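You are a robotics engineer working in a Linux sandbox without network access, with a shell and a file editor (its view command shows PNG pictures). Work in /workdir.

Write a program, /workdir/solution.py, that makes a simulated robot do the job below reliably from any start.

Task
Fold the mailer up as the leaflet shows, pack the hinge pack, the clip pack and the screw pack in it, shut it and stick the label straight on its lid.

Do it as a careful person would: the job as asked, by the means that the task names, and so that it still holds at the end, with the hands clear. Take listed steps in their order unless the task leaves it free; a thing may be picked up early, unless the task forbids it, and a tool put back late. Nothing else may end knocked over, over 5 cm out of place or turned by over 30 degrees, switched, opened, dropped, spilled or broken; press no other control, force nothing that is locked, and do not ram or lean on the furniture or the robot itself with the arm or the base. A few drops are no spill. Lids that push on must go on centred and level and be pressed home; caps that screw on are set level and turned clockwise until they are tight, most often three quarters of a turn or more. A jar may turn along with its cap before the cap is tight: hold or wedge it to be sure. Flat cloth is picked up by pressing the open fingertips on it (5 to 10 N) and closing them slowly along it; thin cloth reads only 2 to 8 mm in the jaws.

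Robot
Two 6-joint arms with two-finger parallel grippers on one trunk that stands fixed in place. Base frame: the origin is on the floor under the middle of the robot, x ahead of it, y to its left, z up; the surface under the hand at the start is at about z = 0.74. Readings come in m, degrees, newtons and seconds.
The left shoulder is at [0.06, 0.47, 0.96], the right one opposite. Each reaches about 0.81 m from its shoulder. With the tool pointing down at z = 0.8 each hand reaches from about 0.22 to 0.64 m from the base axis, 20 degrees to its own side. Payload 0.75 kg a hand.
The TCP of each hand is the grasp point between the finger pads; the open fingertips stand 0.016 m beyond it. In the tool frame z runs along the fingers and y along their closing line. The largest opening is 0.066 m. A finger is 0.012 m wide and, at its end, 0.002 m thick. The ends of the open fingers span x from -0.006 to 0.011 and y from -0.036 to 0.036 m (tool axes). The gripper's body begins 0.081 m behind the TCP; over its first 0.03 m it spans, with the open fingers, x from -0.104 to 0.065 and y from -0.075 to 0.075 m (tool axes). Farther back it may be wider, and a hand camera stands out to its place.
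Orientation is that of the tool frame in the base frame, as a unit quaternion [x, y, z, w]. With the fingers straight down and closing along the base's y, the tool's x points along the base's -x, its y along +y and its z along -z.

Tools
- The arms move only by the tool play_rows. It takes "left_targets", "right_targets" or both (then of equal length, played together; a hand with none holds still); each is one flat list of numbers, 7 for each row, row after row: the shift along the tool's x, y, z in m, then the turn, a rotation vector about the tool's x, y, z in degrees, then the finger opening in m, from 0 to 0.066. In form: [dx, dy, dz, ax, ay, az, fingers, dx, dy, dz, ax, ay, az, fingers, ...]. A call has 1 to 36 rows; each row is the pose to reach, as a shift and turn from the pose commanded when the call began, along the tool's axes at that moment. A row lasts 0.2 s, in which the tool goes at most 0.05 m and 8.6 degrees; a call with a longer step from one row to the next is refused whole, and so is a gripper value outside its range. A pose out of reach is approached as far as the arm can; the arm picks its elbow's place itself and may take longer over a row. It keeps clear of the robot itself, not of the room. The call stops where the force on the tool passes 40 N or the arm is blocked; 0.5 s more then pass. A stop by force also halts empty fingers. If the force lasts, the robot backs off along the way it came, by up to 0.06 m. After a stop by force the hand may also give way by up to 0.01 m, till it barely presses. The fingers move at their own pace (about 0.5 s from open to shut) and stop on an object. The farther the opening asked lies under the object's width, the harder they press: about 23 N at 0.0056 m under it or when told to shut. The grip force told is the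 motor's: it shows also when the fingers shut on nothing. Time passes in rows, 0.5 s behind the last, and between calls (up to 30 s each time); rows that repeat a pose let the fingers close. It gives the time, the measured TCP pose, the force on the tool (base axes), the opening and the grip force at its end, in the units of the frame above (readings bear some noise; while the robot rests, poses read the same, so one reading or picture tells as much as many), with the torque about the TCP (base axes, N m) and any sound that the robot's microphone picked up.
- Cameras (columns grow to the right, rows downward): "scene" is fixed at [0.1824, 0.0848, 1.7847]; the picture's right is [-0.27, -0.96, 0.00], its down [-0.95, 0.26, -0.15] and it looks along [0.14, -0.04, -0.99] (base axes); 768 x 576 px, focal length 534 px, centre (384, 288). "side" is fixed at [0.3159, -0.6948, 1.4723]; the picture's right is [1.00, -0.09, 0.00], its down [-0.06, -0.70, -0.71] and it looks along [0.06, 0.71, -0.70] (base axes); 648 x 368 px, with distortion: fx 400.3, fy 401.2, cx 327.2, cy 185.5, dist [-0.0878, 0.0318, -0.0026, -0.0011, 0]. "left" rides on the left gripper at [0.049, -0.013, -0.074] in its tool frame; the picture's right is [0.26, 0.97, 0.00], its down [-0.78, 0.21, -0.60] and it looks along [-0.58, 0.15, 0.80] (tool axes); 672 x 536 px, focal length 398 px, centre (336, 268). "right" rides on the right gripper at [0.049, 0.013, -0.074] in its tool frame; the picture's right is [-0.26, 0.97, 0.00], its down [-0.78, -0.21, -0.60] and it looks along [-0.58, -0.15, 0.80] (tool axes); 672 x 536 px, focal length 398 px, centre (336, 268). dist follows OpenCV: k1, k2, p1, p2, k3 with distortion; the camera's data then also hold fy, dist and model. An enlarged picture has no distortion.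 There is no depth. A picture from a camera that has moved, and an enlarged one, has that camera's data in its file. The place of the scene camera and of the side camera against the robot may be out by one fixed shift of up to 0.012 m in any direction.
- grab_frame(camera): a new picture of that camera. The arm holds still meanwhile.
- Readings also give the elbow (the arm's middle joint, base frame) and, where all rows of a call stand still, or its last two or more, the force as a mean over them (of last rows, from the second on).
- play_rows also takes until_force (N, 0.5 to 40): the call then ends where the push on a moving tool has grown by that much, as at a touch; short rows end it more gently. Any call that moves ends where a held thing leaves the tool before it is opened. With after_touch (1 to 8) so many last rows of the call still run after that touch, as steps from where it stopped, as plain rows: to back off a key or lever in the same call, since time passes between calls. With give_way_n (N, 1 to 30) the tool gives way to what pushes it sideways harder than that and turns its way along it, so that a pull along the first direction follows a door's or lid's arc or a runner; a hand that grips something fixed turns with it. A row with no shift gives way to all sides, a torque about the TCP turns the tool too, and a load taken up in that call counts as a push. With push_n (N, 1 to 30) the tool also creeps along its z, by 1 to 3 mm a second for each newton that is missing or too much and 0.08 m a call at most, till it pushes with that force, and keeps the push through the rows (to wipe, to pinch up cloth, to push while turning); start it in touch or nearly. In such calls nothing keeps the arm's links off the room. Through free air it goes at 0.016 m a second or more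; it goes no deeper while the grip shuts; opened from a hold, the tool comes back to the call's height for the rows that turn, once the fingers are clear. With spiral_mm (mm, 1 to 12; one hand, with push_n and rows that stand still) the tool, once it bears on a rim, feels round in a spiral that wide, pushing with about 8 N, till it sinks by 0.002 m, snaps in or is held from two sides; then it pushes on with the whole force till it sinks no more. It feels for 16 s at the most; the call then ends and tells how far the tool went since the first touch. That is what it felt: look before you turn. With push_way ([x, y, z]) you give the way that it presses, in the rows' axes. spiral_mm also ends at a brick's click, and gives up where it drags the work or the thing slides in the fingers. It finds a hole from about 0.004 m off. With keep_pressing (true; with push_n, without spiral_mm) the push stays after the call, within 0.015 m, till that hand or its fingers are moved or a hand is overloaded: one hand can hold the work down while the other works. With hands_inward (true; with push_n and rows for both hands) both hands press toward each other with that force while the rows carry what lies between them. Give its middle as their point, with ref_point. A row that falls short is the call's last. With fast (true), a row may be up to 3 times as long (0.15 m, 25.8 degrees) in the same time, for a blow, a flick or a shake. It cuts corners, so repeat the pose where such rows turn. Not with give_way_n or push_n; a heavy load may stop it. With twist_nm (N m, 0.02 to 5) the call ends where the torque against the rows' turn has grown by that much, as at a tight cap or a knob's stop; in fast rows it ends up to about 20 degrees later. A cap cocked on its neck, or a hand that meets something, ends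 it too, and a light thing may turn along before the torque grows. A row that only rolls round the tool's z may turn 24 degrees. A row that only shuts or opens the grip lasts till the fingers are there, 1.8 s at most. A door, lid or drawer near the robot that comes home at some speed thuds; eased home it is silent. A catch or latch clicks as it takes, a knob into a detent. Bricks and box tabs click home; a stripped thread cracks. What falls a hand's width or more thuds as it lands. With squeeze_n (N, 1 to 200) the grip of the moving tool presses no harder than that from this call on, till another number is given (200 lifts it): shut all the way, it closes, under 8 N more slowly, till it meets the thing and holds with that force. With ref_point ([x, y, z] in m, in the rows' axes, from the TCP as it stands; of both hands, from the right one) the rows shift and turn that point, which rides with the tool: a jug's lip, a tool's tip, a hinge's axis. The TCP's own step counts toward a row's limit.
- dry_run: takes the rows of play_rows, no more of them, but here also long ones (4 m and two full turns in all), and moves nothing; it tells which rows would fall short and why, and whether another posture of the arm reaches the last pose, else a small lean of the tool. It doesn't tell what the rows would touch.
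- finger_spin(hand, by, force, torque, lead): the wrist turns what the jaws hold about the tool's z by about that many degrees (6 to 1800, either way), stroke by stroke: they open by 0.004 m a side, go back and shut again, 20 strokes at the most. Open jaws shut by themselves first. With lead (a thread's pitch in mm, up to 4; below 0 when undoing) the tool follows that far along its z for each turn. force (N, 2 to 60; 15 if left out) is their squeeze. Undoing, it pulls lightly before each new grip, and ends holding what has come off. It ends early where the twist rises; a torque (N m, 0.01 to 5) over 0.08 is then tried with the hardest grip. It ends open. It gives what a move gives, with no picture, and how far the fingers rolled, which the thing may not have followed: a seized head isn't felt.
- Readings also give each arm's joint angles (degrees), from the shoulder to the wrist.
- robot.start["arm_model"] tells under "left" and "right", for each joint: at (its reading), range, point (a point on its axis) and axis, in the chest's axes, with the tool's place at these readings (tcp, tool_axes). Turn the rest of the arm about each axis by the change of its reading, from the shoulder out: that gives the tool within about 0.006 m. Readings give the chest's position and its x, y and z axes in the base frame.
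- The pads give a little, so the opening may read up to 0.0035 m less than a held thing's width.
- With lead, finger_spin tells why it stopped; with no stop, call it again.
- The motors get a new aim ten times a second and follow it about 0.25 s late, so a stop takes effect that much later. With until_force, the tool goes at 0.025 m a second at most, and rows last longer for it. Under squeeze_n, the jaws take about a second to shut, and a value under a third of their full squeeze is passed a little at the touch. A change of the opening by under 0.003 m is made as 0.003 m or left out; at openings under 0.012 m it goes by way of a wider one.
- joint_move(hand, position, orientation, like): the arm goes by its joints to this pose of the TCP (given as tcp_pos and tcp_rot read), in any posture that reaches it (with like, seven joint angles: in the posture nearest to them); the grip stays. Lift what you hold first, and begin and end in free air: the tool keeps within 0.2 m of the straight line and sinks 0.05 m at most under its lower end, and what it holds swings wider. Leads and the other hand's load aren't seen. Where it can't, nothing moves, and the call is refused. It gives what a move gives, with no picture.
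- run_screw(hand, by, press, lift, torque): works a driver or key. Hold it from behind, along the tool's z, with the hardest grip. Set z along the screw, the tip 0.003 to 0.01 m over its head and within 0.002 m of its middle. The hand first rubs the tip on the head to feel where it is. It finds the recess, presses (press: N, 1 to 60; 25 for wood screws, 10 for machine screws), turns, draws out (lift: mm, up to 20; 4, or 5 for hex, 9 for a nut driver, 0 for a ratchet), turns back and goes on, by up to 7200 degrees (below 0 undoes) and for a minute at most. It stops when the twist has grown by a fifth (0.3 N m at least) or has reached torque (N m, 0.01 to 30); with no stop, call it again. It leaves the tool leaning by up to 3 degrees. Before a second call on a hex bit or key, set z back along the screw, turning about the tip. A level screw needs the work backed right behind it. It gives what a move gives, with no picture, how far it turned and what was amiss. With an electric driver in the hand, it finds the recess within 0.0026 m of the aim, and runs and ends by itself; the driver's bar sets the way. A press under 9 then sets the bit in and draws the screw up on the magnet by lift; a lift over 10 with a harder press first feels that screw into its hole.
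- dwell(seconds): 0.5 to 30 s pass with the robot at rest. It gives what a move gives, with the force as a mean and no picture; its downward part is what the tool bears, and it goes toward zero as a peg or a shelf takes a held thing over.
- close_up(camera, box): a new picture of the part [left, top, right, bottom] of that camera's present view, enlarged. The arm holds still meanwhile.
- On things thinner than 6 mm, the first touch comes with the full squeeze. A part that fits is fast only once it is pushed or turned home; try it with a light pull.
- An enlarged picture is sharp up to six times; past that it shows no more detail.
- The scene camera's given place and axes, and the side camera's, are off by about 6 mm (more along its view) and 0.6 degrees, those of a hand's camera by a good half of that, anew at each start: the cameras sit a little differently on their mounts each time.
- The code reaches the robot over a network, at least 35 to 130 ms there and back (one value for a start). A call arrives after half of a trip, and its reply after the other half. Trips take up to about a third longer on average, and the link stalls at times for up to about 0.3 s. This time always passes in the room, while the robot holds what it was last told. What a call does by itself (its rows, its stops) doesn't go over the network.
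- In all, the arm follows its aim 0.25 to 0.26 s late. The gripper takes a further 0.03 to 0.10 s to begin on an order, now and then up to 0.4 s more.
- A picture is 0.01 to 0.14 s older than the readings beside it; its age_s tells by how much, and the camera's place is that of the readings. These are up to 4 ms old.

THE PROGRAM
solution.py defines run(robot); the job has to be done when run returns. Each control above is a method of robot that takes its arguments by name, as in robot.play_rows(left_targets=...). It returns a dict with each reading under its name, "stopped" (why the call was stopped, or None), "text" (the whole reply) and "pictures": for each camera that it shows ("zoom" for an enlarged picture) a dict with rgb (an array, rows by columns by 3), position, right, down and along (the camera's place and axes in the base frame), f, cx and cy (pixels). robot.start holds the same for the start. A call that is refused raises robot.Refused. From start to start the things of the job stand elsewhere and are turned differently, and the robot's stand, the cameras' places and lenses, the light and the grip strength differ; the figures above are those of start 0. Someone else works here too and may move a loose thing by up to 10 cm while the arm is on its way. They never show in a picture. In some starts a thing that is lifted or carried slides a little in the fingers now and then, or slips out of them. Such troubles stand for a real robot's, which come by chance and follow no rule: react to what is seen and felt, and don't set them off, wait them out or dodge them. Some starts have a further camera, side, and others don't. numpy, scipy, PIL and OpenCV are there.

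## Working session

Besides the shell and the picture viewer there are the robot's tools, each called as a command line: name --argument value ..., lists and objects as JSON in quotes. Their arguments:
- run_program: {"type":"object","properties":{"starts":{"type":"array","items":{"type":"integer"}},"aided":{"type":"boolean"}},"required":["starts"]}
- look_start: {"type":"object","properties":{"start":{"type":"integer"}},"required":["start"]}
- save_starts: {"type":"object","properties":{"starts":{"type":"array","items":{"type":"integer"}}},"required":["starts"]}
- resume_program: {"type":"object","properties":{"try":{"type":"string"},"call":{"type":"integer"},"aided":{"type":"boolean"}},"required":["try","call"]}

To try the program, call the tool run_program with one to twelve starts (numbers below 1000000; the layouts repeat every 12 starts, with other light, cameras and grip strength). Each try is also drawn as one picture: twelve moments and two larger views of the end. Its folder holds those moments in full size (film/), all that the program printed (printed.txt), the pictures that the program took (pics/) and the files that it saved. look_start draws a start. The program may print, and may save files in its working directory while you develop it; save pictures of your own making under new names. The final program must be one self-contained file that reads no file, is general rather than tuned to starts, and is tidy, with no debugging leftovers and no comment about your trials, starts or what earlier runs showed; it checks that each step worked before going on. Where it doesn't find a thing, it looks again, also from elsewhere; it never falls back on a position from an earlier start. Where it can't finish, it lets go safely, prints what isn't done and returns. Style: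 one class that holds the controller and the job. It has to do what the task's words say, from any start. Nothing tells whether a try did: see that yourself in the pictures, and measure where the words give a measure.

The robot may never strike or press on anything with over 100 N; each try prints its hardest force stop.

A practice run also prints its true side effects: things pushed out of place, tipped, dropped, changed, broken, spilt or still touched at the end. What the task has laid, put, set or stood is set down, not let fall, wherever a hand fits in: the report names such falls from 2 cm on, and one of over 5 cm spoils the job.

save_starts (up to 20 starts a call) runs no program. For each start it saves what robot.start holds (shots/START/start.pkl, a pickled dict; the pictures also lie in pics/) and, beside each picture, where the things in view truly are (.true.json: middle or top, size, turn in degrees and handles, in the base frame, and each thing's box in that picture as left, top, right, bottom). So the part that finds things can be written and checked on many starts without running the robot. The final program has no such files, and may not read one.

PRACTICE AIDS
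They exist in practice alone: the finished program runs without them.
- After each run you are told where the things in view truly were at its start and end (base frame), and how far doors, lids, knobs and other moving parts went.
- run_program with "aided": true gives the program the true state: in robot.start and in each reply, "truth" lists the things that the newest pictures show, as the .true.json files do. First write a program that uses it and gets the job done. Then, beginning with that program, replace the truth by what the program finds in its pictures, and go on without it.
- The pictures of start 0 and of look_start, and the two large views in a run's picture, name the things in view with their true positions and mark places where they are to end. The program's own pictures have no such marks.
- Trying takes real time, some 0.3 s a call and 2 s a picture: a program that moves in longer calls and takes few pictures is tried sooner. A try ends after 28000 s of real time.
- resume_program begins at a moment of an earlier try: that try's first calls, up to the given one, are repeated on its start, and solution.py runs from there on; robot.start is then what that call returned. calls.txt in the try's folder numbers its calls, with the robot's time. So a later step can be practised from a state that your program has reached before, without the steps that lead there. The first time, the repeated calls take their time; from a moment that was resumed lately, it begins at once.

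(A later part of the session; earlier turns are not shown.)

run_program --starts '[239,240,241,242,243,244,245,246,247,248,249,250]'

```text
start 239: the program ran to its end; ended at 1214 s after 716 calls; force stops 0; side effects: none; picture: runs/149_start239/film.png
truly, at the start (base frame, m): mailer middle [0.342, 0.01, 0.741], turned -81.0 degrees; hinge pack middle [0.405, 0.233, 0.748], turned 148.0 degrees; mailer inside top [0.346, 0.011, 0.743], turned -81.0 degrees; clip pack middle [0.309, 0.279, 0.748], turned -5.0 degrees; screw pack middle [0.574, 0.427, 0.748], turned 124.0 degrees; label middle [0.455, -0.428, 0.815], turned -66.0 degrees; mailer right front ear middle [0.282, -0.12, 0.741], turned to -0.0 degrees (shut 90.0, open 0.0); mailer front wall middle [0.262, -0.003, 0.741], turned to -0.0 degrees (shut 90.0, open 0.0); mailer left inner wall middle [0.313, 0.195, 0.741], turned to 0.0 degrees (shut 90.0, open 0.0); mailer right outer wall middle [0.362, -0.114, 0.741], turned to -0.0 degrees (shut 90.0, open 0.0); mailer left wall top middle [0.317, 0.165, 0.741], turned to 0.0 degrees (shut 90.0, open 0.0); mailer left outer wall middle [0.322, 0.134, 0.741], turned to -0.0 degrees (shut 90.0, open 0.0); mailer left back ear middle [0.403, 0.14, 0.741], turned to 0.0 degrees (shut 90.0, open 0.0); mailer right wall top middle [0.367, -0.145, 0.741], turned to 0.0 degrees (shut 90.0, open 0.0); mailer right inner wall middle [0.371, -0.175, 0.741], turned to 0.0 degrees (shut 90.0, open 0.0); mailer right back ear middle [0.44, -0.095, 0.741], turned to 0.0 degrees (shut 90.0, open 0.0)
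truly, at the end (base frame, m): mailer middle [0.394, 0.036, 0.741], turned -84.0 degrees; hinge pack middle [0.405, -0.012, 0.751], turned 8.0 degrees; mailer inside top [0.398, 0.036, 0.743], turned -84.0 degrees; clip pack middle [0.393, 0.09, 0.751], turned -174.0 degrees; screw pack middle [0.401, 0.04, 0.751], turned -175.0 degrees; label middle [0.397, 0.018, 0.796], turned -85.0 degrees; label feeder middle [0.492, -0.411, 0.777], turned -66.0 degrees; mailer left wall top middle [0.384, 0.13, 0.796], turned to 93.5 degrees (shut 90.0, open 0.0); mailer left front ear middle [0.354, 0.127, 0.768], turned to 89.5 degrees (shut 90.0, open 0.0); mailer left outer wall middle [0.384, 0.134, 0.769], turned to 89.5 degrees (shut 90.0, open 0.0); mailer left inner wall middle [0.384, 0.127, 0.769], turned to 85.8 degrees (shut 90.0, open 0.0); mailer left lid wing middle [0.386, 0.119, 0.774], turned to 98.1 degrees (shut 90.0, open 0.0); mailer left back ear middle [0.414, 0.133, 0.767], turned to 89.5 degrees (shut 90.0, open 0.0); mailer right wall top middle [0.404, -0.059, 0.796], turned to 93.3 degrees (shut 90.0, open 0.0); mailer right front ear middle [0.373, -0.062, 0.768], turned to 89.5 degrees (shut 90.0, open 0.0); mailer right outer wall middle [0.404, -0.062, 0.769], turned to 89.5 degrees (shut 90.0, open 0.0)
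truly, parts that move: mailer right front ear turns from 90 (shut) to 0 (open) degrees: -0 at the start, -44 to 165 on the way, 89.5 at the end; mailer front wall turns from 90 (shut) to 0 (open) degrees: -0 at the start, -0 to 150.7 on the way, 89.4 at the end; mailer left inner wall turns from 90 (shut) to 0 (open) degrees: 0 at the start, 0 to 108.6 on the way, 85.8 at the end; mailer right outer wall turns from 90 (shut) to 0 (open) degrees: -0 at the start, -0 to 90.6 on the way, 89.5 at the end; mailer left wall top turns from 90 (shut) to 0 (open) degrees: 0 at the start, 0 to 98.2 on the way, 93.5 at the end; mailer left outer wall turns from 90 (shut) to 0 (open) degrees: -0 at the start, -0 to 93.6 on the way, 89.5 at the end; mailer left back ear turns from 90 (shut) to 0 (open) degrees: 0 at the start, -24.1 to 143.6 on the way, 89.5 at the end; mailer right wall top turns from 90 (shut) to 0 (open) degrees: 0 at the start, -1.2 to 98.9 on the way, 93.3 at the end
Trouble with the clip pack: the clip pack is not in the fingers
The mailer is folded, packed, shut and labelled.

start 240: the program ran to its end; ended at 1287 s after 757 calls; force stops 0; side effects: none; picture: runs/149_start240/film.png
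truly, at the start (base frame, m): mailer middle [0.317, 0.055, 0.741], turned -78.0 degrees; hinge pack middle [0.272, 0.342, 0.748], turned -142.0 degrees; mailer inside top [0.321, 0.055, 0.743], turned -78.0 degrees; clip pack middle [0.572, 0.273, 0.748], turned -105.0 degrees; screw pack middle [0.392, 0.307, 0.748], turned 17.0 degrees; label middle [0.462, -0.352, 0.815], turned -79.0 degrees; mailer right front ear middle [0.263, -0.078, 0.741], turned to -0.0 degrees (shut 90.0, open 0.0); mailer right outer wall middle [0.343, -0.069, 0.741], turned to -0.0 degrees (shut 90.0, open 0.0); mailer right wall top middle [0.35, -0.099, 0.741], turned to 0.0 degrees (shut 90.0, open 0.0); mailer front wall middle [0.238, 0.038, 0.741], turned to 0.0 degrees (shut 90.0, open 0.0); mailer right inner wall middle [0.356, -0.128, 0.741], turned to 0.0 degrees (shut 90.0, open 0.0); mailer right back ear middle [0.42, -0.045, 0.741], turned to 0.0 degrees (shut 90.0, open 0.0); mailer back wall middle [0.397, 0.072, 0.741], turned to -0.0 degrees (shut 90.0, open 0.0); mailer left inner wall middle [0.278, 0.238, 0.741], turned to 0.0 degrees (shut 90.0, open 0.0); mailer left wall top middle [0.284, 0.208, 0.741], turned to 0.0 degrees (shut 90.0, open 0.0); mailer left back ear middle [0.371, 0.187, 0.741], turned to 0.0 degrees (shut 90.0, open 0.0)
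truly, at the end (base frame, m): mailer middle [0.385, 0.04, 0.741], turned -90.0 degrees; hinge pack middle [0.392, -0.008, 0.751], turned 0.0 degrees; mailer inside top [0.389, 0.04, 0.743], turned -90.0 degrees; clip pack middle [0.394, 0.091, 0.751], turned 178.0 degrees; screw pack middle [0.392, 0.043, 0.751], turned -1.0 degrees; label middle [0.384, 0.016, 0.796], turned -90.0 degrees; label feeder middle [0.501, -0.344, 0.777], turned -79.0 degrees; mailer left wall top middle [0.386, 0.135, 0.796], turned to 94.8 degrees (shut 90.0, open 0.0); mailer left front ear middle [0.355, 0.135, 0.768], turned to 89.5 degrees (shut 90.0, open 0.0); mailer left outer wall middle [0.386, 0.138, 0.769], turned to 89.5 degrees (shut 90.0, open 0.0); mailer left inner wall middle [0.386, 0.131, 0.769], turned to 84.5 degrees (shut 90.0, open 0.0); mailer left lid wing middle [0.386, 0.124, 0.774], turned to 98.6 degrees (shut 90.0, open 0.0); mailer left back ear middle [0.416, 0.135, 0.767], turned to 89.5 degrees (shut 90.0, open 0.0); mailer right wall top middle [0.385, -0.055, 0.796], turned to 93.7 degrees (shut 90.0, open 0.0); mailer lid middle [0.386, 0.04, 0.794], turned to 91.5 degrees (shut 90.0, open 0.0); mailer right front ear middle [0.354, -0.055, 0.768], turned to 89.5 degrees (shut 90.0, open 0.0)
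truly, parts that move: mailer right front ear turns from 90 (shut) to 0 (open) degrees: -0 at the start, -46.9 to 153.1 on the way, 89.5 at the end; mailer right outer wall turns from 90 (shut) to 0 (open) degrees: -0 at the start, -0 to 90.5 on the way, 89.5 at the end; mailer right wall top turns from 90 (shut) to 0 (open) degrees: 0 at the start, -0.6 to 99.2 on the way, 93.7 at the end; mailer front wall turns from 90 (shut) to 0 (open) degrees: 0 at the start, 0 to 151.5 on the way, 89.4 at the end; mailer right inner wall turns from 90 (shut) to 0 (open) degrees: 0 at the start, 0 to 99.6 on the way, 85.6 at the end; mailer right back ear turns from 90 (shut) to 0 (open) degrees: 0 at the start, -27.8 to 156.2 on the way, 89.5 at the end; mailer back wall turns from 90 (shut) to 0 (open) degrees: -0 at the start, -0 to 147.9 on the way, 91 at the end; mailer left inner wall turns from 90 (shut) to 0 (open) degrees: 0 at the start, 0 to 99.7 on the way, 84.5 at the end
The mailer is folded, packed, shut and labelled.

start 241: the program ran to its end; ended at 1346 s after 787 calls; force stops 0; side effects: none; picture: runs/149_start241/film.png
truly, at the start (base frame, m): mailer middle [0.378, -0.066, 0.741], turned -108.0 degrees; hinge pack middle [0.285, 0.295, 0.748], turned 98.0 degrees; mailer inside top [0.382, -0.067, 0.743], turned -108.0 degrees; clip pack middle [0.409, 0.444, 0.748], turned 17.0 degrees; screw pack middle [0.445, 0.286, 0.748], turned 161.0 degrees; label middle [0.438, -0.335, 0.815], turned -117.0 degrees; mailer front wall middle [0.301, -0.041, 0.741], turned to 0.0 degrees (shut 90.0, open 0.0); mailer right front ear middle [0.265, -0.154, 0.741], turned to -0.0 degrees (shut 90.0, open 0.0); mailer right outer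 wall middle [0.339, -0.186, 0.741], turned to -0.0 degrees (shut 90.0, open 0.0); mailer right wall top middle [0.33, -0.215, 0.741], turned to 0.0 degrees (shut 90.0, open 0.0); mailer left inner wall middle [0.436, 0.112, 0.741], turned to 0.0 degrees (shut 90.0, open 0.0); mailer left front ear middle [0.339, 0.071, 0.741], turned to -0.0 degrees (shut 90.0, open 0.0); mailer right inner wall middle [0.32, -0.244, 0.741], turned to 0.0 degrees (shut 90.0, open 0.0); mailer back wall middle [0.456, -0.092, 0.741], turned to -0.0 degrees (shut 90.0, open 0.0); mailer right back ear middle [0.418, -0.204, 0.741], turned to 0.0 degrees (shut 90.0, open 0.0); mailer left outer wall middle [0.417, 0.054, 0.741], turned to -0.0 degrees (shut 90.0, open 0.0)
truly, at the end (base frame, m): mailer middle [0.386, 0.041, 0.741], turned -87.0 degrees; hinge pack middle [0.397, -0.005, 0.751], turned 4.0 degrees; mailer inside top [0.39, 0.041, 0.743], turned -87.0 degrees; clip pack middle [0.389, 0.094, 0.751], turned -179.0 degrees; screw pack middle [0.389, 0.046, 0.751], turned 4.0 degrees; label middle [0.388, 0.02, 0.796], turned -87.0 degrees; label feeder middle [0.474, -0.354, 0.777], turned -117.0 degrees; mailer left wall top middle [0.381, 0.136, 0.796], turned to 94.6 degrees (shut 90.0, open 0.0); mailer left front ear middle [0.351, 0.134, 0.768], turned to 89.5 degrees (shut 90.0, open 0.0); mailer left outer wall middle [0.381, 0.139, 0.769], turned to 89.5 degrees (shut 90.0, open 0.0); mailer left inner wall middle [0.382, 0.132, 0.769], turned to 84.7 degrees (shut 90.0, open 0.0); mailer left lid wing middle [0.382, 0.126, 0.774], turned to 96.5 degrees (shut 90.0, open 0.0); mailer left back ear middle [0.411, 0.138, 0.767], turned to 89.5 degrees (shut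 90.0, open 0.0); mailer right wall top middle [0.392, -0.054, 0.796], turned to 93.4 degrees (shut 90.0, open 0.0); mailer right front ear middle [0.361, -0.056, 0.768], turned to 89.5 degrees (shut 90.0, open 0.0); mailer right outer wall middle [0.392, -0.057, 0.769], turned to 89.5 degrees (shut 90.0, open 0.0)
truly, parts that move: mailer front wall turns from 90 (shut) to 0 (open) degrees: 0 at the start, 0 to 153.1 on the way, 89.3 at the end; mailer right front ear turns from 90 (shut) to 0 (open) degrees: -0 at the start, -52.9 to 154.8 on the way, 89.5 at the end; mailer right outer wall turns from 90 (shut) to 0 (open) degrees: -0 at the start, -0 to 90.5 on the way, 89.5 at the end; mailer right wall top turns from 90 (shut) to 0 (open) degrees: 0 at the start, -0.7 to 98.9 on the way, 93.4 at the end; mailer left inner wall turns from 90 (shut) to 0 (open) degrees: 0 at the start, 0 to 109.2 on the way, 84.7 at the end; mailer left front ear turns from 90 (shut) to 0 (open) degrees: -0 at the start, -52.9 to 151.3 on the way, 89.5 at the end; mailer right inner wall turns from 90 (shut) to 0 (open) degrees: 0 at the start, -0.5 to 109.3 on the way, 85.9 at the end; mailer back wall turns from 90 (shut) to 0 (open) degrees: -0 at the start, -0 to 146.2 on the way, 91.1 at the end
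The mailer is folded, packed, shut and labelled.

start 242: the program ran to its end; ended at 1324 s after 787 calls; force stops 0; side effects: none; picture: runs/149_start242/film.png
truly, at the start (base frame, m): mailer middle [0.362, 0.025, 0.741], turned -60.0 degrees; hinge pack middle [0.578, 0.421, 0.748], turned 56.0 degrees; mailer inside top [0.366, 0.027, 0.743], turned -60.0 degrees; clip pack middle [0.495, 0.289, 0.748], turned 142.0 degrees; screw pack middle [0.389, 0.27, 0.748], turned 108.0 degrees; label middle [0.368, -0.345, 0.815], turned -82.0 degrees; mailer front wall middle [0.292, -0.016, 0.741], turned to 0.0 degrees (shut 90.0, open 0.0); mailer right front ear middle [0.352, -0.118, 0.741], turned to -0.0 degrees (shut 90.0, open 0.0); mailer left front ear middle [0.234, 0.088, 0.741], turned to -0.0 degrees (shut 90.0, open 0.0); mailer right outer wall middle [0.425, -0.084, 0.741], turned to -0.0 degrees (shut 90.0, open 0.0); mailer left outer wall middle [0.299, 0.134, 0.741], turned to -0.0 degrees (shut 90.0, open 0.0); mailer right wall top middle [0.44, -0.111, 0.741], turned to 0.0 degrees (shut 90.0, open 0.0); mailer left back ear middle [0.373, 0.168, 0.741], turned to 0.0 degrees (shut 90.0, open 0.0); mailer left inner wall middle [0.269, 0.187, 0.741], turned to 0.0 degrees (shut 90.0, open 0.0); mailer back wall middle [0.433, 0.066, 0.741], turned to -0.0 degrees (shut 90.0, open 0.0); mailer left wall top middle [0.284, 0.161, 0.741], turned to 0.0 degrees (shut 90.0, open 0.0)
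truly, at the end (base frame, m): mailer middle [0.394, 0.041, 0.741], turned -90.0 degrees; hinge pack middle [0.399, -0.005, 0.751], turned 1.0 degrees; mailer inside top [0.398, 0.041, 0.743], turned -90.0 degrees; clip pack middle [0.396, 0.094, 0.751], turned -1.0 degrees; screw pack middle [0.395, 0.047, 0.751], turned 1.0 degrees; label middle [0.397, 0.02, 0.796], turned -89.0 degrees; label feeder middle [0.408, -0.34, 0.777], turned -82.0 degrees; mailer left wall top middle [0.393, 0.136, 0.796], turned to 94.6 degrees (shut 90.0, open 0.0); mailer left front ear middle [0.363, 0.136, 0.768], turned to 89.5 degrees (shut 90.0, open 0.0); mailer left outer wall middle [0.393, 0.139, 0.769], turned to 89.5 degrees (shut 90.0, open 0.0); mailer left inner wall middle [0.393, 0.132, 0.769], turned to 84.6 degrees (shut 90.0, open 0.0); mailer left lid wing middle [0.394, 0.126, 0.774], turned to 95.0 degrees (shut 90.0, open 0.0); mailer left back ear middle [0.423, 0.136, 0.767], turned to 89.5 degrees (shut 90.0, open 0.0); mailer right wall top middle [0.395, -0.054, 0.796], turned to 94.0 degrees (shut 90.0, open 0.0); mailer right front ear middle [0.364, -0.055, 0.768], turned to 89.5 degrees (shut 90.0, open 0.0); mailer lid middle [0.395, 0.041, 0.794], turned to 91.5 degrees (shut 90.0, open 0.0)
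truly, parts that move: mailer front wall turns from 90 (shut) to 0 (open) degrees: 0 at the start, 0 to 148.5 on the way, 89.4 at the end; mailer right front ear turns from 90 (shut) to 0 (open) degrees: -0 at the start, -35.2 to 156.9 on the way, 89.5 at the end; mailer left front ear turns from 90 (shut) to 0 (open) degrees: -0 at the start, -35.2 to 153.2 on the way, 89.5 at the end; mailer right outer wall turns from 90 (shut) to 0 (open) degrees: -0 at the start, -0 to 90.4 on the way, 89.5 at the end; mailer left outer wall turns from 90 (shut) to 0 (open) degrees: -0 at the start, -0 to 93.8 on the way, 89.5 at the end; mailer right wall top turns from 90 (shut) to 0 (open) degrees: 0 at the start, -0.7 to 98.1 on the way, 94 at the end; mailer left back ear turns from 90 (shut) to 0 (open) degrees: 0 at the start, -24.3 to 140.8 on the way, 89.5 at the end; mailer left inner wall turns from 90 (shut) to 0 (open) degrees: 0 at the start, 0 to 108.5 on the way, 84.6 at the end
The mailer is folded, packed, shut and labelled.

start 243: the program ran to its end; ended at 1262 s after 719 calls; force stops 0; side effects: none; picture: runs/149_start243/film.png
truly, at the start (base frame, m): mailer middle [0.374, 0.008, 0.741], turned -57.0 degrees; hinge pack middle [0.638, 0.41, 0.748], turned 112.0 degrees; mailer inside top [0.378, 0.01, 0.743], turned -57.0 degrees; clip pack middle [0.365, 0.407, 0.748], turned 64.0 degrees; screw pack middle [0.53, 0.456, 0.748], turned 45.0 degrees; label middle [0.515, -0.35, 0.815], turned -95.0 degrees; mailer front wall middle [0.306, -0.036, 0.741], turned to -0.0 degrees (shut 90.0, open 0.0); mailer left front ear middle [0.243, 0.064, 0.741], turned to -0.0 degrees (shut 90.0, open 0.0); mailer left outer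 wall middle [0.306, 0.114, 0.741], turned to -0.0 degrees (shut 90.0, open 0.0); mailer right front ear middle [0.371, -0.135, 0.741], turned to -0.0 degrees (shut 90.0, open 0.0); mailer left lid wing middle [0.452, 0.186, 0.741], turned to 0.0 degrees (shut 90.0, open 0.0); mailer left wall top middle [0.289, 0.14, 0.741], turned to 0.0 degrees (shut 90.0, open 0.0); mailer right outer wall middle [0.443, -0.097, 0.741], turned to -0.0 degrees (shut 90.0, open 0.0); mailer back wall middle [0.443, 0.053, 0.741], turned to -0.0 degrees (shut 90.0, open 0.0); mailer left back ear middle [0.377, 0.151, 0.741], turned to 0.0 degrees (shut 90.0, open 0.0); mailer left inner wall middle [0.272, 0.165, 0.741], turned to 0.0 degrees (shut 90.0, open 0.0)
truly, at the end (base frame, m): mailer middle [0.387, 0.047, 0.741], turned -85.0 degrees; hinge pack middle [0.394, 0.001, 0.751], turned -174.0 degrees; mailer inside top [0.391, 0.047, 0.743], turned -85.0 degrees; clip pack middle [0.39, 0.101, 0.751], turned 5.0 degrees; screw pack middle [0.393, 0.054, 0.751], turned 6.0 degrees; label middle [0.387, 0.028, 0.796], turned -85.0 degrees; mailer left wall top middle [0.378, 0.142, 0.796], turned to 93.9 degrees (shut 90.0, open 0.0); label feeder middle [0.555, -0.354, 0.777], turned -95.0 degrees; mailer left front ear middle [0.348, 0.139, 0.768], turned to 89.5 degrees (shut 90.0, open 0.0); mailer left outer wall middle [0.378, 0.145, 0.769], turned to 89.5 degrees (shut 90.0, open 0.0); mailer left inner wall middle [0.379, 0.138, 0.769], turned to 85.3 degrees (shut 90.0, open 0.0); mailer left lid wing middle [0.38, 0.13, 0.774], turned to 99.7 degrees (shut 90.0, open 0.0); mailer left back ear middle [0.408, 0.145, 0.767], turned to 89.5 degrees (shut 90.0, open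 0.0); mailer right wall top middle [0.395, -0.048, 0.796], turned to 94.0 degrees (shut 90.0, open 0.0); mailer lid middle [0.387, 0.047, 0.794], turned to 91.4 degrees (shut 90.0, open 0.0); mailer right front ear middle [0.365, -0.05, 0.768], turned to 89.5 degrees (shut 90.0, open 0.0)
truly, parts that move: mailer front wall turns from 90 (shut) to 0 (open) degrees: -0 at the start, -0 to 153.7 on the way, 89.3 at the end; mailer left front ear turns from 90 (shut) to 0 (open) degrees: -0 at the start, -55.1 to 153.4 on the way, 89.5 at the end; mailer left outer wall turns from 90 (shut) to 0 (open) degrees: -0 at the start, -0 to 93.4 on the way, 89.5 at the end; mailer right front ear turns from 90 (shut) to 0 (open) degrees: -0 at the start, -55.1 to 154.3 on the way, 89.5 at the end; mailer left lid wing turns from 90 (shut) to 0 (open) degrees: 0 at the start, -0.8 to 167.2 on the way, 99.7 at the end; mailer left wall top turns from 90 (shut) to 0 (open) degrees: 0 at the start, 0 to 98.5 on the way, 93.9 at the end; mailer right outer wall turns from 90 (shut) to 0 (open) degrees: -0 at the start, -0.1 to 90.7 on the way, 89.5 at the end; mailer back wall turns from 90 (shut) to 0 (open) degrees: -0 at the start, -0 to 92.7 on the way, 91.2 at the end
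The mailer is folded, packed, shut and labelled.

start 244: the program ran to its end; ended at 1409 s after 831 calls; force stops 0; side effects: none; picture: runs/149_start244/film.png
truly, at the start (base frame, m): mailer middle [0.445, 0.052, 0.741], turned 132.0 degrees; hinge pack middle [0.326, 0.297, 0.748], turned 48.0 degrees; mailer inside top [0.442, 0.049, 0.743], turned 132.0 degrees; clip pack middle [0.466, 0.257, 0.748], turned -32.0 degrees; screw pack middle [0.52, 0.369, 0.748], turned -151.0 degrees; label middle [0.499, -0.4, 0.815], turned -89.0 degrees; mailer right inner wall middle [0.32, 0.191, 0.741], turned to 0.0 degrees (shut 90.0, open 0.0); mailer lid middle [0.324, -0.056, 0.741], turned to -0.0 degrees (shut 90.0, open 0.0); mailer right wall top middle [0.34, 0.169, 0.741], turned to 0.0 degrees (shut 90.0, open 0.0); mailer right front ear middle [0.425, 0.194, 0.741], turned to -0.0 degrees (shut 90.0, open 0.0); mailer tuck flap middle [0.268, -0.107, 0.741], turned to -0.0 degrees (shut 90.0, open 0.0); mailer right lid wing middle [0.252, 0.023, 0.741], turned to 0.0 degrees (shut 90.0, open 0.0); mailer right outer wall middle [0.361, 0.146, 0.741], turned to -0.0 degrees (shut 90.0, open 0.0); mailer back wall middle [0.384, -0.003, 0.741], turned to -0.0 degrees (shut 90.0, open 0.0); mailer left lid wing middle [0.395, -0.136, 0.741], turned to 0.0 degrees (shut 90.0, open 0.0); mailer right back ear middle [0.306, 0.087, 0.741], turned to 0.0 degrees (shut 90.0, open 0.0)
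truly, at the end (base frame, m): mailer middle [0.397, 0.039, 0.741], turned -86.0 degrees; hinge pack middle [0.404, -0.01, 0.751], turned -175.0 degrees; mailer inside top [0.401, 0.04, 0.743], turned -86.0 degrees; clip pack middle [0.401, 0.092, 0.751], turned -178.0 degrees; screw pack middle [0.403, 0.042, 0.751], turned -176.0 degrees; label middle [0.398, 0.019, 0.796], turned -87.0 degrees; label feeder middle [0.539, -0.399, 0.777], turned -89.0 degrees; mailer left wall top middle [0.391, 0.134, 0.796], turned to 93.3 degrees (shut 90.0, open 0.0); mailer left front ear middle [0.361, 0.132, 0.768], turned to 89.5 degrees (shut 90.0, open 0.0); mailer left outer wall middle [0.391, 0.138, 0.769], turned to 89.5 degrees (shut 90.0, open 0.0); mailer left inner wall middle [0.391, 0.131, 0.769], turned to 85.9 degrees (shut 90.0, open 0.0); mailer left lid wing middle [0.392, 0.125, 0.774], turned to 94.0 degrees (shut 90.0, open 0.0); mailer left back ear middle [0.421, 0.136, 0.767], turned to 89.5 degrees (shut 90.0, open 0.0); mailer right wall top middle [0.403, -0.056, 0.796], turned to 93.7 degrees (shut 90.0, open 0.0); mailer right front ear middle [0.373, -0.058, 0.768], turned to 89.5 degrees (shut 90.0, open 0.0); mailer right outer wall middle [0.404, -0.059, 0.769], turned to 89.5 degrees (shut 90.0, open 0.0)
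truly, parts that move: mailer right inner wall turns from 90 (shut) to 0 (open) degrees: 0 at the start, 0 to 109.5 on the way, 85.6 at the end; mailer lid turns from 90 (shut) to 0 (open) degrees: -0 at the start, -4.5 to 91.5 on the way, 91.5 at the end; mailer right wall top turns from 90 (shut) to 0 (open) degrees: 0 at the start, -0.9 to 99.1 on the way, 93.7 at the end; mailer right front ear turns from 90 (shut) to 0 (open) degrees: -0 at the start, -57.4 to 162 on the way, 89.5 at the end; mailer tuck flap turns from 90 (shut) to 0 (open) degrees: -0 at the start, -0 to 116.7 on the way, 88 at the end; mailer right lid wing turns from 90 (shut) to 0 (open) degrees: 0 at the start, -1.8 to 170.1 on the way, 101.4 at the end; mailer right outer wall turns from 90 (shut) to 0 (open) degrees: -0 at the start, -0 to 90.6 on the way, 89.5 at the end; mailer back wall turns from 90 (shut) to 0 (open) degrees: -0 at the start, -0.1 to 149.4 on the way, 91.1 at the end
The mailer is folded, packed, shut and labelled.

start 245: the program ran to its end; ended at 1274 s after 766 calls; force stops 0; side effects: none; picture: runs/149_start245/film.png
truly, at the start (base frame, m): mailer middle [0.425, -0.042, 0.741], turned 75.0 degrees; hinge pack middle [0.348, 0.477, 0.748], turned 92.0 degrees; mailer inside top [0.421, -0.041, 0.743], turned 75.0 degrees; clip pack middle [0.49, 0.266, 0.748], turned -87.0 degrees; screw pack middle [0.505, 0.356, 0.748], turned -62.0 degrees; label middle [0.528, -0.341, 0.815], turned -76.0 degrees; mailer back wall middle [0.346, -0.021, 0.741], turned to -0.0 degrees (shut 90.0, open 0.0); mailer left back ear middle [0.317, -0.136, 0.741], turned to 0.0 degrees (shut 90.0, open 0.0); mailer lid middle [0.269, 0.0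, 0.741], turned to -0.0 degrees (shut 90.0, open 0.0); mailer left lid wing middle [0.241, -0.104, 0.741], turned to 0.0 degrees (shut 90.0, open 0.0); mailer left outer wall middle [0.393, -0.164, 0.741], turned to -0.0 degrees (shut 90.0, open 0.0); mailer right back ear middle [0.378, 0.093, 0.741], turned to 0.0 degrees (shut 90.0, open 0.0); mailer left wall top middle [0.385, -0.194, 0.741], turned to 0.0 degrees (shut 90.0, open 0.0); mailer front wall middle [0.504, -0.063, 0.741], turned to 0.0 degrees (shut 90.0, open 0.0); mailer right lid wing middle [0.296, 0.103, 0.741], turned to 0.0 degrees (shut 90.0, open 0.0); mailer right outer wall middle [0.458, 0.08, 0.741], turned to -0.0 degrees (shut 90.0, open 0.0)
truly, at the end (base frame, m): mailer middle [0.395, 0.046, 0.741], turned -87.0 degrees; hinge pack middle [0.403, 0.0, 0.751], turned 5.0 degrees; mailer inside top [0.399, 0.046, 0.743], turned -87.0 degrees; clip pack middle [0.397, 0.097, 0.751], turned -178.0 degrees; screw pack middle [0.401, 0.049, 0.751], turned -177.0 degrees; label middle [0.396, 0.023, 0.796], turned -87.0 degrees; mailer left wall top middle [0.39, 0.141, 0.796], turned to 94.7 degrees (shut 90.0, open 0.0); mailer left front ear middle [0.359, 0.139, 0.768], turned to 89.5 degrees (shut 90.0, open 0.0); label feeder middle [0.567, -0.331, 0.777], turned -76.0 degrees; mailer left outer wall middle [0.389, 0.144, 0.769], turned to 89.5 degrees (shut 90.0, open 0.0); mailer left inner wall middle [0.39, 0.137, 0.769], turned to 84.6 degrees (shut 90.0, open 0.0); mailer left lid wing middle [0.391, 0.131, 0.774], turned to 96.0 degrees (shut 90.0, open 0.0); mailer left back ear middle [0.42, 0.142, 0.767], turned to 89.5 degrees (shut 90.0, open 0.0); mailer right wall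 top middle [0.4, -0.049, 0.796], turned to 94.3 degrees (shut 90.0, open 0.0); mailer lid middle [0.395, 0.046, 0.794], turned to 91.4 degrees (shut 90.0, open 0.0); mailer right front ear middle [0.37, -0.051, 0.768], turned to 89.5 degrees (shut 90.0, open 0.0)
truly, parts that move: mailer back wall turns from 90 (shut) to 0 (open) degrees: -0 at the start, -0 to 148 on the way, 91.1 at the end; mailer left back ear turns from 90 (shut) to 0 (open) degrees: 0 at the start, -27.8 to 141.9 on the way, 89.5 at the end; mailer lid turns from 90 (shut) to 0 (open) degrees: -0 at the start, -5 to 91.5 on the way, 91.4 at the end; mailer left lid wing turns from 90 (shut) to 0 (open) degrees: 0 at the start, -0.6 to 171 on the way, 96 at the end; mailer left outer wall turns from 90 (shut) to 0 (open) degrees: -0 at the start, -0 to 93.2 on the way, 89.5 at the end; mailer right back ear turns from 90 (shut) to 0 (open) degrees: 0 at the start, -27.8 to 157.2 on the way, 89.5 at the end; mailer left wall top turns from 90 (shut) to 0 (open) degrees: 0 at the start, 0 to 97.9 on the way, 94.7 at the end; mailer front wall turns from 90 (shut) to 0 (open) degrees: 0 at the start, 0 to 151 on the way, 89.4 at the end
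The mailer is folded, packed, shut and labelled.

start 246: the program ran to its end; ended at 1433 s after 871 calls; force stops 0; side effects: none; picture: runs/149_start246/film.png
truly, at the start (base frame, m): mailer middle [0.508, 0.098, 0.741], turned 86.0 degrees; hinge pack middle [0.343, 0.304, 0.748], turned 1.0 degrees; mailer inside top [0.504, 0.098, 0.743], turned 86.0 degrees; clip pack middle [0.611, 0.44, 0.748], turned -79.0 degrees; screw pack middle [0.447, 0.422, 0.748], turned -105.0 degrees; label middle [0.46, -0.365, 0.815], turned -56.0 degrees; mailer right lid wing middle [0.353, 0.215, 0.741], turned to 0.0 degrees (shut 90.0, open 0.0); mailer left lid wing middle [0.339, 0.001, 0.741], turned to 0.0 degrees (shut 90.0, open 0.0); mailer right back ear middle [0.435, 0.221, 0.741], turned to 0.0 degrees (shut 90.0, open 0.0); mailer left back ear middle [0.42, -0.016, 0.741], turned to 0.0 degrees (shut 90.0, open 0.0); mailer tuck flap middle [0.271, 0.113, 0.741], turned to -0.0 degrees (shut 90.0, open 0.0); mailer lid middle [0.347, 0.108, 0.741], turned to -0.0 degrees (shut 90.0, open 0.0); mailer right inner wall middle [0.52, 0.284, 0.741], turned to 0.0 degrees (shut 90.0, open 0.0); mailer right wall top middle [0.518, 0.254, 0.741], turned to 0.0 degrees (shut 90.0, open 0.0); mailer back wall middle [0.426, 0.103, 0.741], turned to -0.0 degrees (shut 90.0, open 0.0); mailer right outer wall middle [0.516, 0.223, 0.741], turned to -0.0 degrees (shut 90.0, open 0.0)
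truly, at the end (base frame, m): mailer middle [0.394, 0.038, 0.741], turned -86.0 degrees; hinge pack middle [0.404, -0.005, 0.751], turned 4.0 degrees; mailer inside top [0.398, 0.038, 0.743], turned -86.0 degrees; clip pack middle [0.392, 0.091, 0.751], turned 4.0 degrees; screw pack middle [0.399, 0.044, 0.751], turned -176.0 degrees; label middle [0.396, 0.017, 0.796], turned -86.0 degrees; label feeder middle [0.493, -0.343, 0.777], turned -56.0 degrees; mailer left wall top middle [0.388, 0.133, 0.796], turned to 92.9 degrees (shut 90.0, open 0.0); mailer left front ear middle [0.357, 0.131, 0.768], turned to 89.5 degrees (shut 90.0, open 0.0); mailer left outer wall middle [0.387, 0.136, 0.769], turned to 89.5 degrees (shut 90.0, open 0.0); mailer left inner wall middle [0.388, 0.129, 0.769], turned to 86.3 degrees (shut 90.0, open 0.0); mailer left lid wing middle [0.389, 0.125, 0.774], turned to 89.8 degrees (shut 90.0, open 0.0); mailer left back ear middle [0.417, 0.135, 0.767], turned to 89.5 degrees (shut 90.0, open 0.0); mailer right wall top middle [0.401, -0.057, 0.796], turned to 94.1 degrees (shut 90.0, open 0.0); mailer right front ear middle [0.37, -0.059, 0.768], turned to 89.5 degrees (shut 90.0, open 0.0); mailer right outer wall middle [0.401, -0.06, 0.769], turned to 89.5 degrees (shut 90.0, open 0.0)
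truly, parts that move: mailer right lid wing turns from 90 (shut) to 0 (open) degrees: 0 at the start, -0.2 to 170.8 on the way, 97.3 at the end; mailer left lid wing turns from 90 (shut) to 0 (open) degrees: 0 at the start, -0.2 to 161.1 on the way, 89.8 at the end; mailer right back ear turns from 90 (shut) to 0 (open) degrees: 0 at the start, -27.6 to 149 on the way, 89.5 at the end; mailer left back ear turns from 90 (shut) to 0 (open) degrees: 0 at the start, -27.6 to 140.2 on the way, 89.5 at the end; mailer tuck flap turns from 90 (shut) to 0 (open) degrees: -0 at the start, -0.8 to 115 on the way, 88.1 at the end; mailer lid turns from 90 (shut) to 0 (open) degrees: -0 at the start, -4.7 to 91.5 on the way, 91.4 at the end; mailer right inner wall turns from 90 (shut) to 0 (open) degrees: 0 at the start, 0 to 108.7 on the way, 85.1 at the end; mailer right wall top turns from 90 (shut) to 0 (open) degrees: 0 at the start, -0.8 to 99.1 on the way, 94.1 at the end
Trouble with making room: a hand finds nothing to press on
The mailer is folded, packed, shut and labelled.

start 247: the program ran to its end; ended at 1185 s after 701 calls; force stops 0; side effects: none; picture: runs/149_start247/film.png
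truly, at the start (base frame, m): mailer middle [0.354, -0.072, 0.741], turned -92.0 degrees; hinge pack middle [0.525, 0.358, 0.748], turned 7.0 degrees; mailer inside top [0.358, -0.073, 0.743], turned -92.0 degrees; clip pack middle [0.441, 0.271, 0.748], turned 37.0 degrees; screw pack middle [0.287, 0.274, 0.748], turned -92.0 degrees; label middle [0.458, -0.408, 0.815], turned -115.0 degrees; mailer front wall middle [0.273, -0.069, 0.741], turned to 0.0 degrees (shut 90.0, open 0.0); mailer right outer wall middle [0.35, -0.198, 0.741], turned to -0.0 degrees (shut 90.0, open 0.0); mailer back wall middle [0.436, -0.075, 0.741], turned to -0.0 degrees (shut 90.0, open 0.0); mailer right front ear middle [0.27, -0.188, 0.741], turned to -0.0 degrees (shut 90.0, open 0.0); mailer right wall top middle [0.348, -0.229, 0.741], turned to 0.0 degrees (shut 90.0, open 0.0); mailer right back ear middle [0.43, -0.194, 0.741], turned to 0.0 degrees (shut 90.0, open 0.0); mailer right inner wall middle [0.347, -0.259, 0.741], turned to 0.0 degrees (shut 90.0, open 0.0); mailer left outer wall middle [0.359, 0.054, 0.741], turned to -0.0 degrees (shut 90.0, open 0.0); mailer left front ear middle [0.278, 0.049, 0.741], turned to -0.0 degrees (shut 90.0, open 0.0); mailer lid middle [0.515, -0.078, 0.741], turned to -0.0 degrees (shut 90.0, open 0.0)
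truly, at the end (base frame, m): mailer middle [0.397, 0.044, 0.741], turned -87.0 degrees; hinge pack middle [0.408, -0.002, 0.751], turned 4.0 degrees; mailer inside top [0.401, 0.044, 0.743], turned -87.0 degrees; clip pack middle [0.4, 0.096, 0.751], turned 2.0 degrees; screw pack middle [0.398, 0.048, 0.751], turned -176.0 degrees; label middle [0.403, 0.024, 0.796], turned -87.0 degrees; label feeder middle [0.494, -0.425, 0.777], turned -115.0 degrees; mailer left wall top middle [0.392, 0.139, 0.796], turned to 94.7 degrees (shut 90.0, open 0.0); mailer left front ear middle [0.361, 0.137, 0.768], turned to 89.5 degrees (shut 90.0, open 0.0); mailer left outer wall middle [0.391, 0.142, 0.769], turned to 89.5 degrees (shut 90.0, open 0.0); mailer left inner wall middle [0.392, 0.135, 0.769], turned to 84.6 degrees (shut 90.0, open 0.0); mailer left lid wing middle [0.393, 0.13, 0.774], turned to 93.2 degrees (shut 90.0, open 0.0); mailer left back ear middle [0.421, 0.141, 0.767], turned to 89.5 degrees (shut 90.0, open 0.0); mailer right wall top middle [0.403, -0.051, 0.796], turned to 94.0 degrees (shut 90.0, open 0.0); mailer lid middle [0.398, 0.044, 0.794], turned to 91.5 degrees (shut 90.0, open 0.0); mailer right front ear middle [0.373, -0.053, 0.768], turned to 89.5 degrees (shut 90.0, open 0.0)
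truly, parts that move: mailer front wall turns from 90 (shut) to 0 (open) degrees: 0 at the start, 0 to 154.8 on the way, 89.4 at the end; mailer right outer wall turns from 90 (shut) to 0 (open) degrees: -0 at the start, -0 to 90.6 on the way, 89.5 at the end; mailer back wall turns from 90 (shut) to 0 (open) degrees: -0 at the start, -0.1 to 147.4 on the way, 91 at the end; mailer right front ear turns from 90 (shut) to 0 (open) degrees: -0 at the start, -58.8 to 161.4 on the way, 89.5 at the end; mailer right wall top turns from 90 (shut) to 0 (open) degrees: 0 at the start, -1.3 to 98.7 on the way, 94 at the end; mailer right back ear turns from 90 (shut) to 0 (open) degrees: 0 at the start, -27 to 143.5 on the way, 89.5 at the end; mailer right inner wall turns from 90 (shut) to 0 (open) degrees: 0 at the start, 0 to 109.1 on the way, 85.2 at the end; mailer left outer wall turns from 90 (shut) to 0 (open) degrees: -0 at the start, -0 to 92.6 on the way, 89.5 at the end
The mailer is folded, packed, shut and labelled.

start 248: the program ran to its end; ended at 1389 s after 785 calls; force stops 0; side effects: none; picture: runs/149_start248/film.png
truly, at the start (base frame, m): mailer middle [0.362, 0.045, 0.741], turned -106.0 degrees; hinge pack middle [0.403, 0.446, 0.748], turned 23.0 degrees; mailer inside top [0.365, 0.044, 0.743], turned -106.0 degrees; clip pack middle [0.505, 0.281, 0.748], turned -174.0 degrees; screw pack middle [0.555, 0.214, 0.748], turned 92.0 degrees; label middle [0.396, -0.329, 0.815], turned -90.0 degrees; mailer right outer wall middle [0.328, -0.076, 0.741], turned to -0.0 degrees (shut 90.0, open 0.0); mailer right wall top middle [0.32, -0.106, 0.741], turned to 0.0 degrees (shut 90.0, open 0.0); mailer right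 back ear middle [0.407, -0.09, 0.741], turned to 0.0 degrees (shut 90.0, open 0.0); mailer right inner wall middle [0.311, -0.135, 0.741], turned to 0.0 degrees (shut 90.0, open 0.0); mailer right front ear middle [0.253, -0.047, 0.741], turned to -0.0 degrees (shut 90.0, open 0.0); mailer back wall middle [0.44, 0.024, 0.741], turned to -0.0 degrees (shut 90.0, open 0.0); mailer front wall middle [0.283, 0.067, 0.741], turned to 0.0 degrees (shut 90.0, open 0.0); mailer right lid wing middle [0.489, -0.101, 0.741], turned to 0.0 degrees (shut 90.0, open 0.0); mailer lid middle [0.517, 0.002, 0.741], turned to -0.0 degrees (shut 90.0, open 0.0); mailer left outer wall middle [0.395, 0.167, 0.741], turned to -0.0 degrees (shut 90.0, open 0.0)
truly, at the end (base frame, m): mailer middle [0.389, 0.044, 0.741], turned -85.0 degrees; hinge pack middle [0.398, -0.002, 0.751], turned -175.0 degrees; mailer inside top [0.393, 0.044, 0.743], turned -85.0 degrees; clip pack middle [0.388, 0.096, 0.751], turned -176.0 degrees; screw pack middle [0.391, 0.049, 0.751], turned 5.0 degrees; label middle [0.39, 0.025, 0.796], turned -85.0 degrees; label feeder middle [0.436, -0.329, 0.777], turned -90.0 degrees; mailer left wall top middle [0.381, 0.139, 0.796], turned to 92.5 degrees (shut 90.0, open 0.0); mailer left front ear middle [0.35, 0.136, 0.768], turned to 89.5 degrees (shut 90.0, open 0.0); mailer left outer wall middle [0.381, 0.142, 0.769], turned to 89.5 degrees (shut 90.0, open 0.0); mailer left inner wall middle [0.381, 0.135, 0.769], turned to 86.7 degrees (shut 90.0, open 0.0); mailer left lid wing middle [0.382, 0.13, 0.774], turned to 93.7 degrees (shut 90.0, open 0.0); mailer left back ear middle [0.411, 0.141, 0.767], turned to 89.5 degrees (shut 90.0, open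 0.0); mailer right wall top middle [0.397, -0.051, 0.796], turned to 94.1 degrees (shut 90.0, open 0.0); mailer right front ear middle [0.366, -0.053, 0.768], turned to 89.5 degrees (shut 90.0, open 0.0); mailer right outer wall middle [0.397, -0.054, 0.769], turned to 89.5 degrees (shut 90.0, open 0.0)
truly, parts that move: mailer right outer wall turns from 90 (shut) to 0 (open) degrees: -0 at the start, -0.1 to 90.5 on the way, 89.5 at the end; mailer right wall top turns from 90 (shut) to 0 (open) degrees: 0 at the start, -1.3 to 98.9 on the way, 94.1 at the end; mailer right back ear turns from 90 (shut) to 0 (open) degrees: 0 at the start, -26.7 to 153.4 on the way, 89.5 at the end; mailer right inner wall turns from 90 (shut) to 0 (open) degrees: 0 at the start, 0 to 108.5 on the way, 85.1 at the end; mailer right front ear turns from 90 (shut) to 0 (open) degrees: -0 at the start, -40.8 to 155.7 on the way, 89.5 at the end; mailer back wall turns from 90 (shut) to 0 (open) degrees: -0 at the start, -0.1 to 147.3 on the way, 91.1 at the end; mailer front wall turns from 90 (shut) to 0 (open) degrees: 0 at the start, 0 to 149.9 on the way, 89.4 at the end; mailer right lid wing turns from 90 (shut) to 0 (open) degrees: 0 at the start, -0.3 to 170.4 on the way, 100.3 at the end
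The mailer is folded, packed, shut and labelled.

start 249: the program ran to its end; ended at 1226 s after 728 calls; force stops 0; side effects: none; picture: runs/149_start249/film.png
truly, at the start (base frame, m): mailer middle [0.315, -0.093, 0.741], turned -113.0 degrees; hinge pack middle [0.574, 0.249, 0.748], turned 100.0 degrees; mailer inside top [0.319, -0.094, 0.743], turned -113.0 degrees; clip pack middle [0.352, 0.274, 0.748], turned 154.0 degrees; screw pack middle [0.238, 0.281, 0.748], turned -44.0 degrees; label middle [0.536, -0.411, 0.815], turned -113.0 degrees; mailer front wall middle [0.241, -0.061, 0.741], turned to 0.0 degrees (shut 90.0, open 0.0); mailer left inner wall middle [0.389, 0.08, 0.741], turned to 0.0 degrees (shut 90.0, open 0.0); mailer back wall middle [0.39, -0.125, 0.741], turned to -0.0 degrees (shut 90.0, open 0.0); mailer right front ear middle [0.195, -0.17, 0.741], turned to -0.0 degrees (shut 90.0, open 0.0); mailer left front ear middle [0.288, 0.048, 0.741], turned to -0.0 degrees (shut 90.0, open 0.0); mailer right outer wall middle [0.266, -0.208, 0.741], turned to -0.0 degrees (shut 90.0, open 0.0); mailer left outer wall middle [0.365, 0.023, 0.741], turned to -0.0 degrees (shut 90.0, open 0.0); mailer left wall top middle [0.377, 0.052, 0.741], turned to 0.0 degrees (shut 90.0, open 0.0); mailer right wall top middle [0.254, -0.237, 0.741], turned to 0.0 degrees (shut 90.0, open 0.0); mailer right back ear middle [0.342, -0.233, 0.741], turned to 0.0 degrees (shut 90.0, open 0.0)
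truly, at the end (base frame, m): mailer middle [0.396, 0.032, 0.741], turned -86.0 degrees; hinge pack middle [0.408, -0.015, 0.751], turned 6.0 degrees; mailer inside top [0.4, 0.033, 0.743], turned -86.0 degrees; clip pack middle [0.397, 0.083, 0.751], turned 3.0 degrees; screw pack middle [0.399, 0.035, 0.751], turned -176.0 degrees; label middle [0.396, 0.012, 0.796], turned -86.0 degrees; mailer left wall top middle [0.39, 0.127, 0.796], turned to 93.4 degrees (shut 90.0, open 0.0); label feeder middle [0.573, -0.427, 0.777], turned -113.0 degrees; mailer left front ear middle [0.359, 0.125, 0.768], turned to 89.5 degrees (shut 90.0, open 0.0); mailer left outer wall middle [0.39, 0.131, 0.769], turned to 89.5 degrees (shut 90.0, open 0.0); mailer left inner wall middle [0.39, 0.124, 0.769], turned to 85.8 degrees (shut 90.0, open 0.0); mailer left lid wing middle [0.391, 0.116, 0.774], turned to 99.6 degrees (shut 90.0, open 0.0); mailer left back ear middle [0.42, 0.129, 0.767], turned to 89.5 degrees (shut 90.0, open 0.0); mailer right wall top middle [0.403, -0.063, 0.796], turned to 93.4 degrees (shut 90.0, open 0.0); mailer right front ear middle [0.372, -0.065, 0.768], turned to 89.5 degrees (shut 90.0, open 0.0); mailer right outer wall middle [0.403, -0.066, 0.769], turned to 89.5 degrees (shut 90.0, open 0.0)
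truly, parts that move: mailer front wall turns from 90 (shut) to 0 (open) degrees: 0 at the start, 0 to 154.2 on the way, 89.4 at the end; mailer left inner wall turns from 90 (shut) to 0 (open) degrees: 0 at the start, 0 to 100.6 on the way, 85.8 at the end; mailer back wall turns from 90 (shut) to 0 (open) degrees: -0 at the start, -0.1 to 145.4 on the way, 91.1 at the end; mailer right front ear turns from 90 (shut) to 0 (open) degrees: -0 at the start, -56.6 to 161 on the way, 89.5 at the end; mailer left front ear turns from 90 (shut) to 0 (open) degrees: -0 at the start, -56.6 to 147.8 on the way, 89.5 at the end; mailer right outer wall turns from 90 (shut) to 0 (open) degrees: -0 at the start, -0.1 to 90.5 on the way, 89.5 at the end; mailer left outer wall turns from 90 (shut) to 0 (open) degrees: -0 at the start, -0 to 93.5 on the way, 89.5 at the end; mailer left wall top turns from 90 (shut) to 0 (open) degrees: 0 at the start, 0 to 97.5 on the way, 93.4 at the end
The mailer is folded, packed, shut and labelled.

start 250: the program ran to its end; ended at 1491 s after 909 calls; force stops 1, the hardest at 47 N; side effects: none; picture: runs/149_start250/film.png
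truly, at the start (base frame, m): mailer middle [0.409, -0.11, 0.741], turned 58.0 degrees; hinge pack middle [0.45, 0.251, 0.748], turned -151.0 degrees; mailer inside top [0.406, -0.108, 0.743], turned 58.0 degrees; clip pack middle [0.342, 0.339, 0.748], turned -58.0 degrees; screw pack middle [0.627, 0.353, 0.748], turned -71.0 degrees; label middle [0.432, -0.352, 0.815], turned -99.0 degrees; mailer back wall middle [0.339, -0.067, 0.741], turned to -0.0 degrees (shut 90.0, open 0.0); mailer lid middle [0.272, -0.025, 0.741], turned to -0.0 degrees (shut 90.0, open 0.0); mailer right lid wing middle [0.327, 0.066, 0.741], turned to 0.0 degrees (shut 90.0, open 0.0); mailer left back ear middle [0.278, -0.169, 0.741], turned to 0.0 degrees (shut 90.0, open 0.0); mailer left outer wall middle [0.343, -0.217, 0.741], turned to -0.0 degrees (shut 90.0, open 0.0); mailer left lid wing middle [0.215, -0.116, 0.741], turned to 0.0 degrees (shut 90.0, open 0.0); mailer right back ear middle [0.403, 0.033, 0.741], turned to 0.0 degrees (shut 90.0, open 0.0); mailer front wall middle [0.478, -0.153, 0.741], turned to 0.0 degrees (shut 90.0, open 0.0); mailer right outer wall middle [0.475, -0.003, 0.741], turned to -0.0 degrees (shut 90.0, open 0.0); mailer left wall top middle [0.326, -0.243, 0.741], turned to 0.0 degrees (shut 90.0, open 0.0)
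truly, at the end (base frame, m): mailer middle [0.392, 0.04, 0.741], turned -87.0 degrees; hinge pack middle [0.4, -0.008, 0.751], turned -175.0 degrees; mailer inside top [0.396, 0.04, 0.743], turned -87.0 degrees; clip pack middle [0.393, 0.093, 0.751], turned -177.0 degrees; screw pack middle [0.398, 0.044, 0.751], turned 3.0 degrees; label middle [0.394, 0.018, 0.796], turned -87.0 degrees; label feeder middle [0.472, -0.358, 0.777], turned -99.0 degrees; mailer left wall top middle [0.387, 0.135, 0.797], turned to 79.1 degrees (shut 90.0, open 0.0); mailer left front ear middle [0.356, 0.134, 0.768], turned to 89.5 degrees (shut 90.0, open 0.0); mailer left outer wall middle [0.387, 0.139, 0.769], turned to 89.6 degrees (shut 90.0, open 0.0); mailer left inner wall middle [0.387, 0.132, 0.771], turned to 100.0 degrees (shut 90.0, open 0.0); mailer left lid wing middle [0.388, 0.127, 0.774], turned to 91.5 degrees (shut 90.0, open 0.0); mailer left back ear middle [0.417, 0.137, 0.767], turned to 89.5 degrees (shut 90.0, open 0.0); mailer right wall top middle [0.397, -0.055, 0.796], turned to 94.0 degrees (shut 90.0, open 0.0); mailer right front ear middle [0.366, -0.056, 0.768], turned to 89.5 degrees (shut 90.0, open 0.0); mailer right outer wall middle [0.397, -0.058, 0.769], turned to 89.5 degrees (shut 90.0, open 0.0)
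truly, parts that move: mailer back wall turns from 90 (shut) to 0 (open) degrees: -0 at the start, -0.1 to 148.2 on the way, 91 at the end; mailer lid turns from 90 (shut) to 0 (open) degrees: -0 at the start, -4.5 to 91.5 on the way, 91.5 at the end; mailer right lid wing turns from 90 (shut) to 0 (open) degrees: 0 at the start, 0 to 168.1 on the way, 97 at the end; mailer left back ear turns from 90 (shut) to 0 (open) degrees: 0 at the start, -27.9 to 140.6 on the way, 89.5 at the end; mailer left outer wall turns from 90 (shut) to 0 (open) degrees: -0 at the start, -0 to 93.5 on the way, 89.6 at the end; mailer left lid wing turns from 90 (shut) to 0 (open) degrees: 0 at the start, 0 to 156.9 on the way, 91.5 at the end; mailer right back ear turns from 90 (shut) to 0 (open) degrees: 0 at the start, -27.9 to 143.1 on the way, 89.5 at the end; mailer front wall turns from 90 (shut) to 0 (open) degrees: 0 at the start, 0 to 149.4 on the way, 89.4 at the end
Trouble with the back wall: stopped in row 15 (right hand): the force on the tool passed its limit at 47 N (the readings are from after the stop); the commanded pose is now the measured one
The mailer is folded, packed, shut and labelled.
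```

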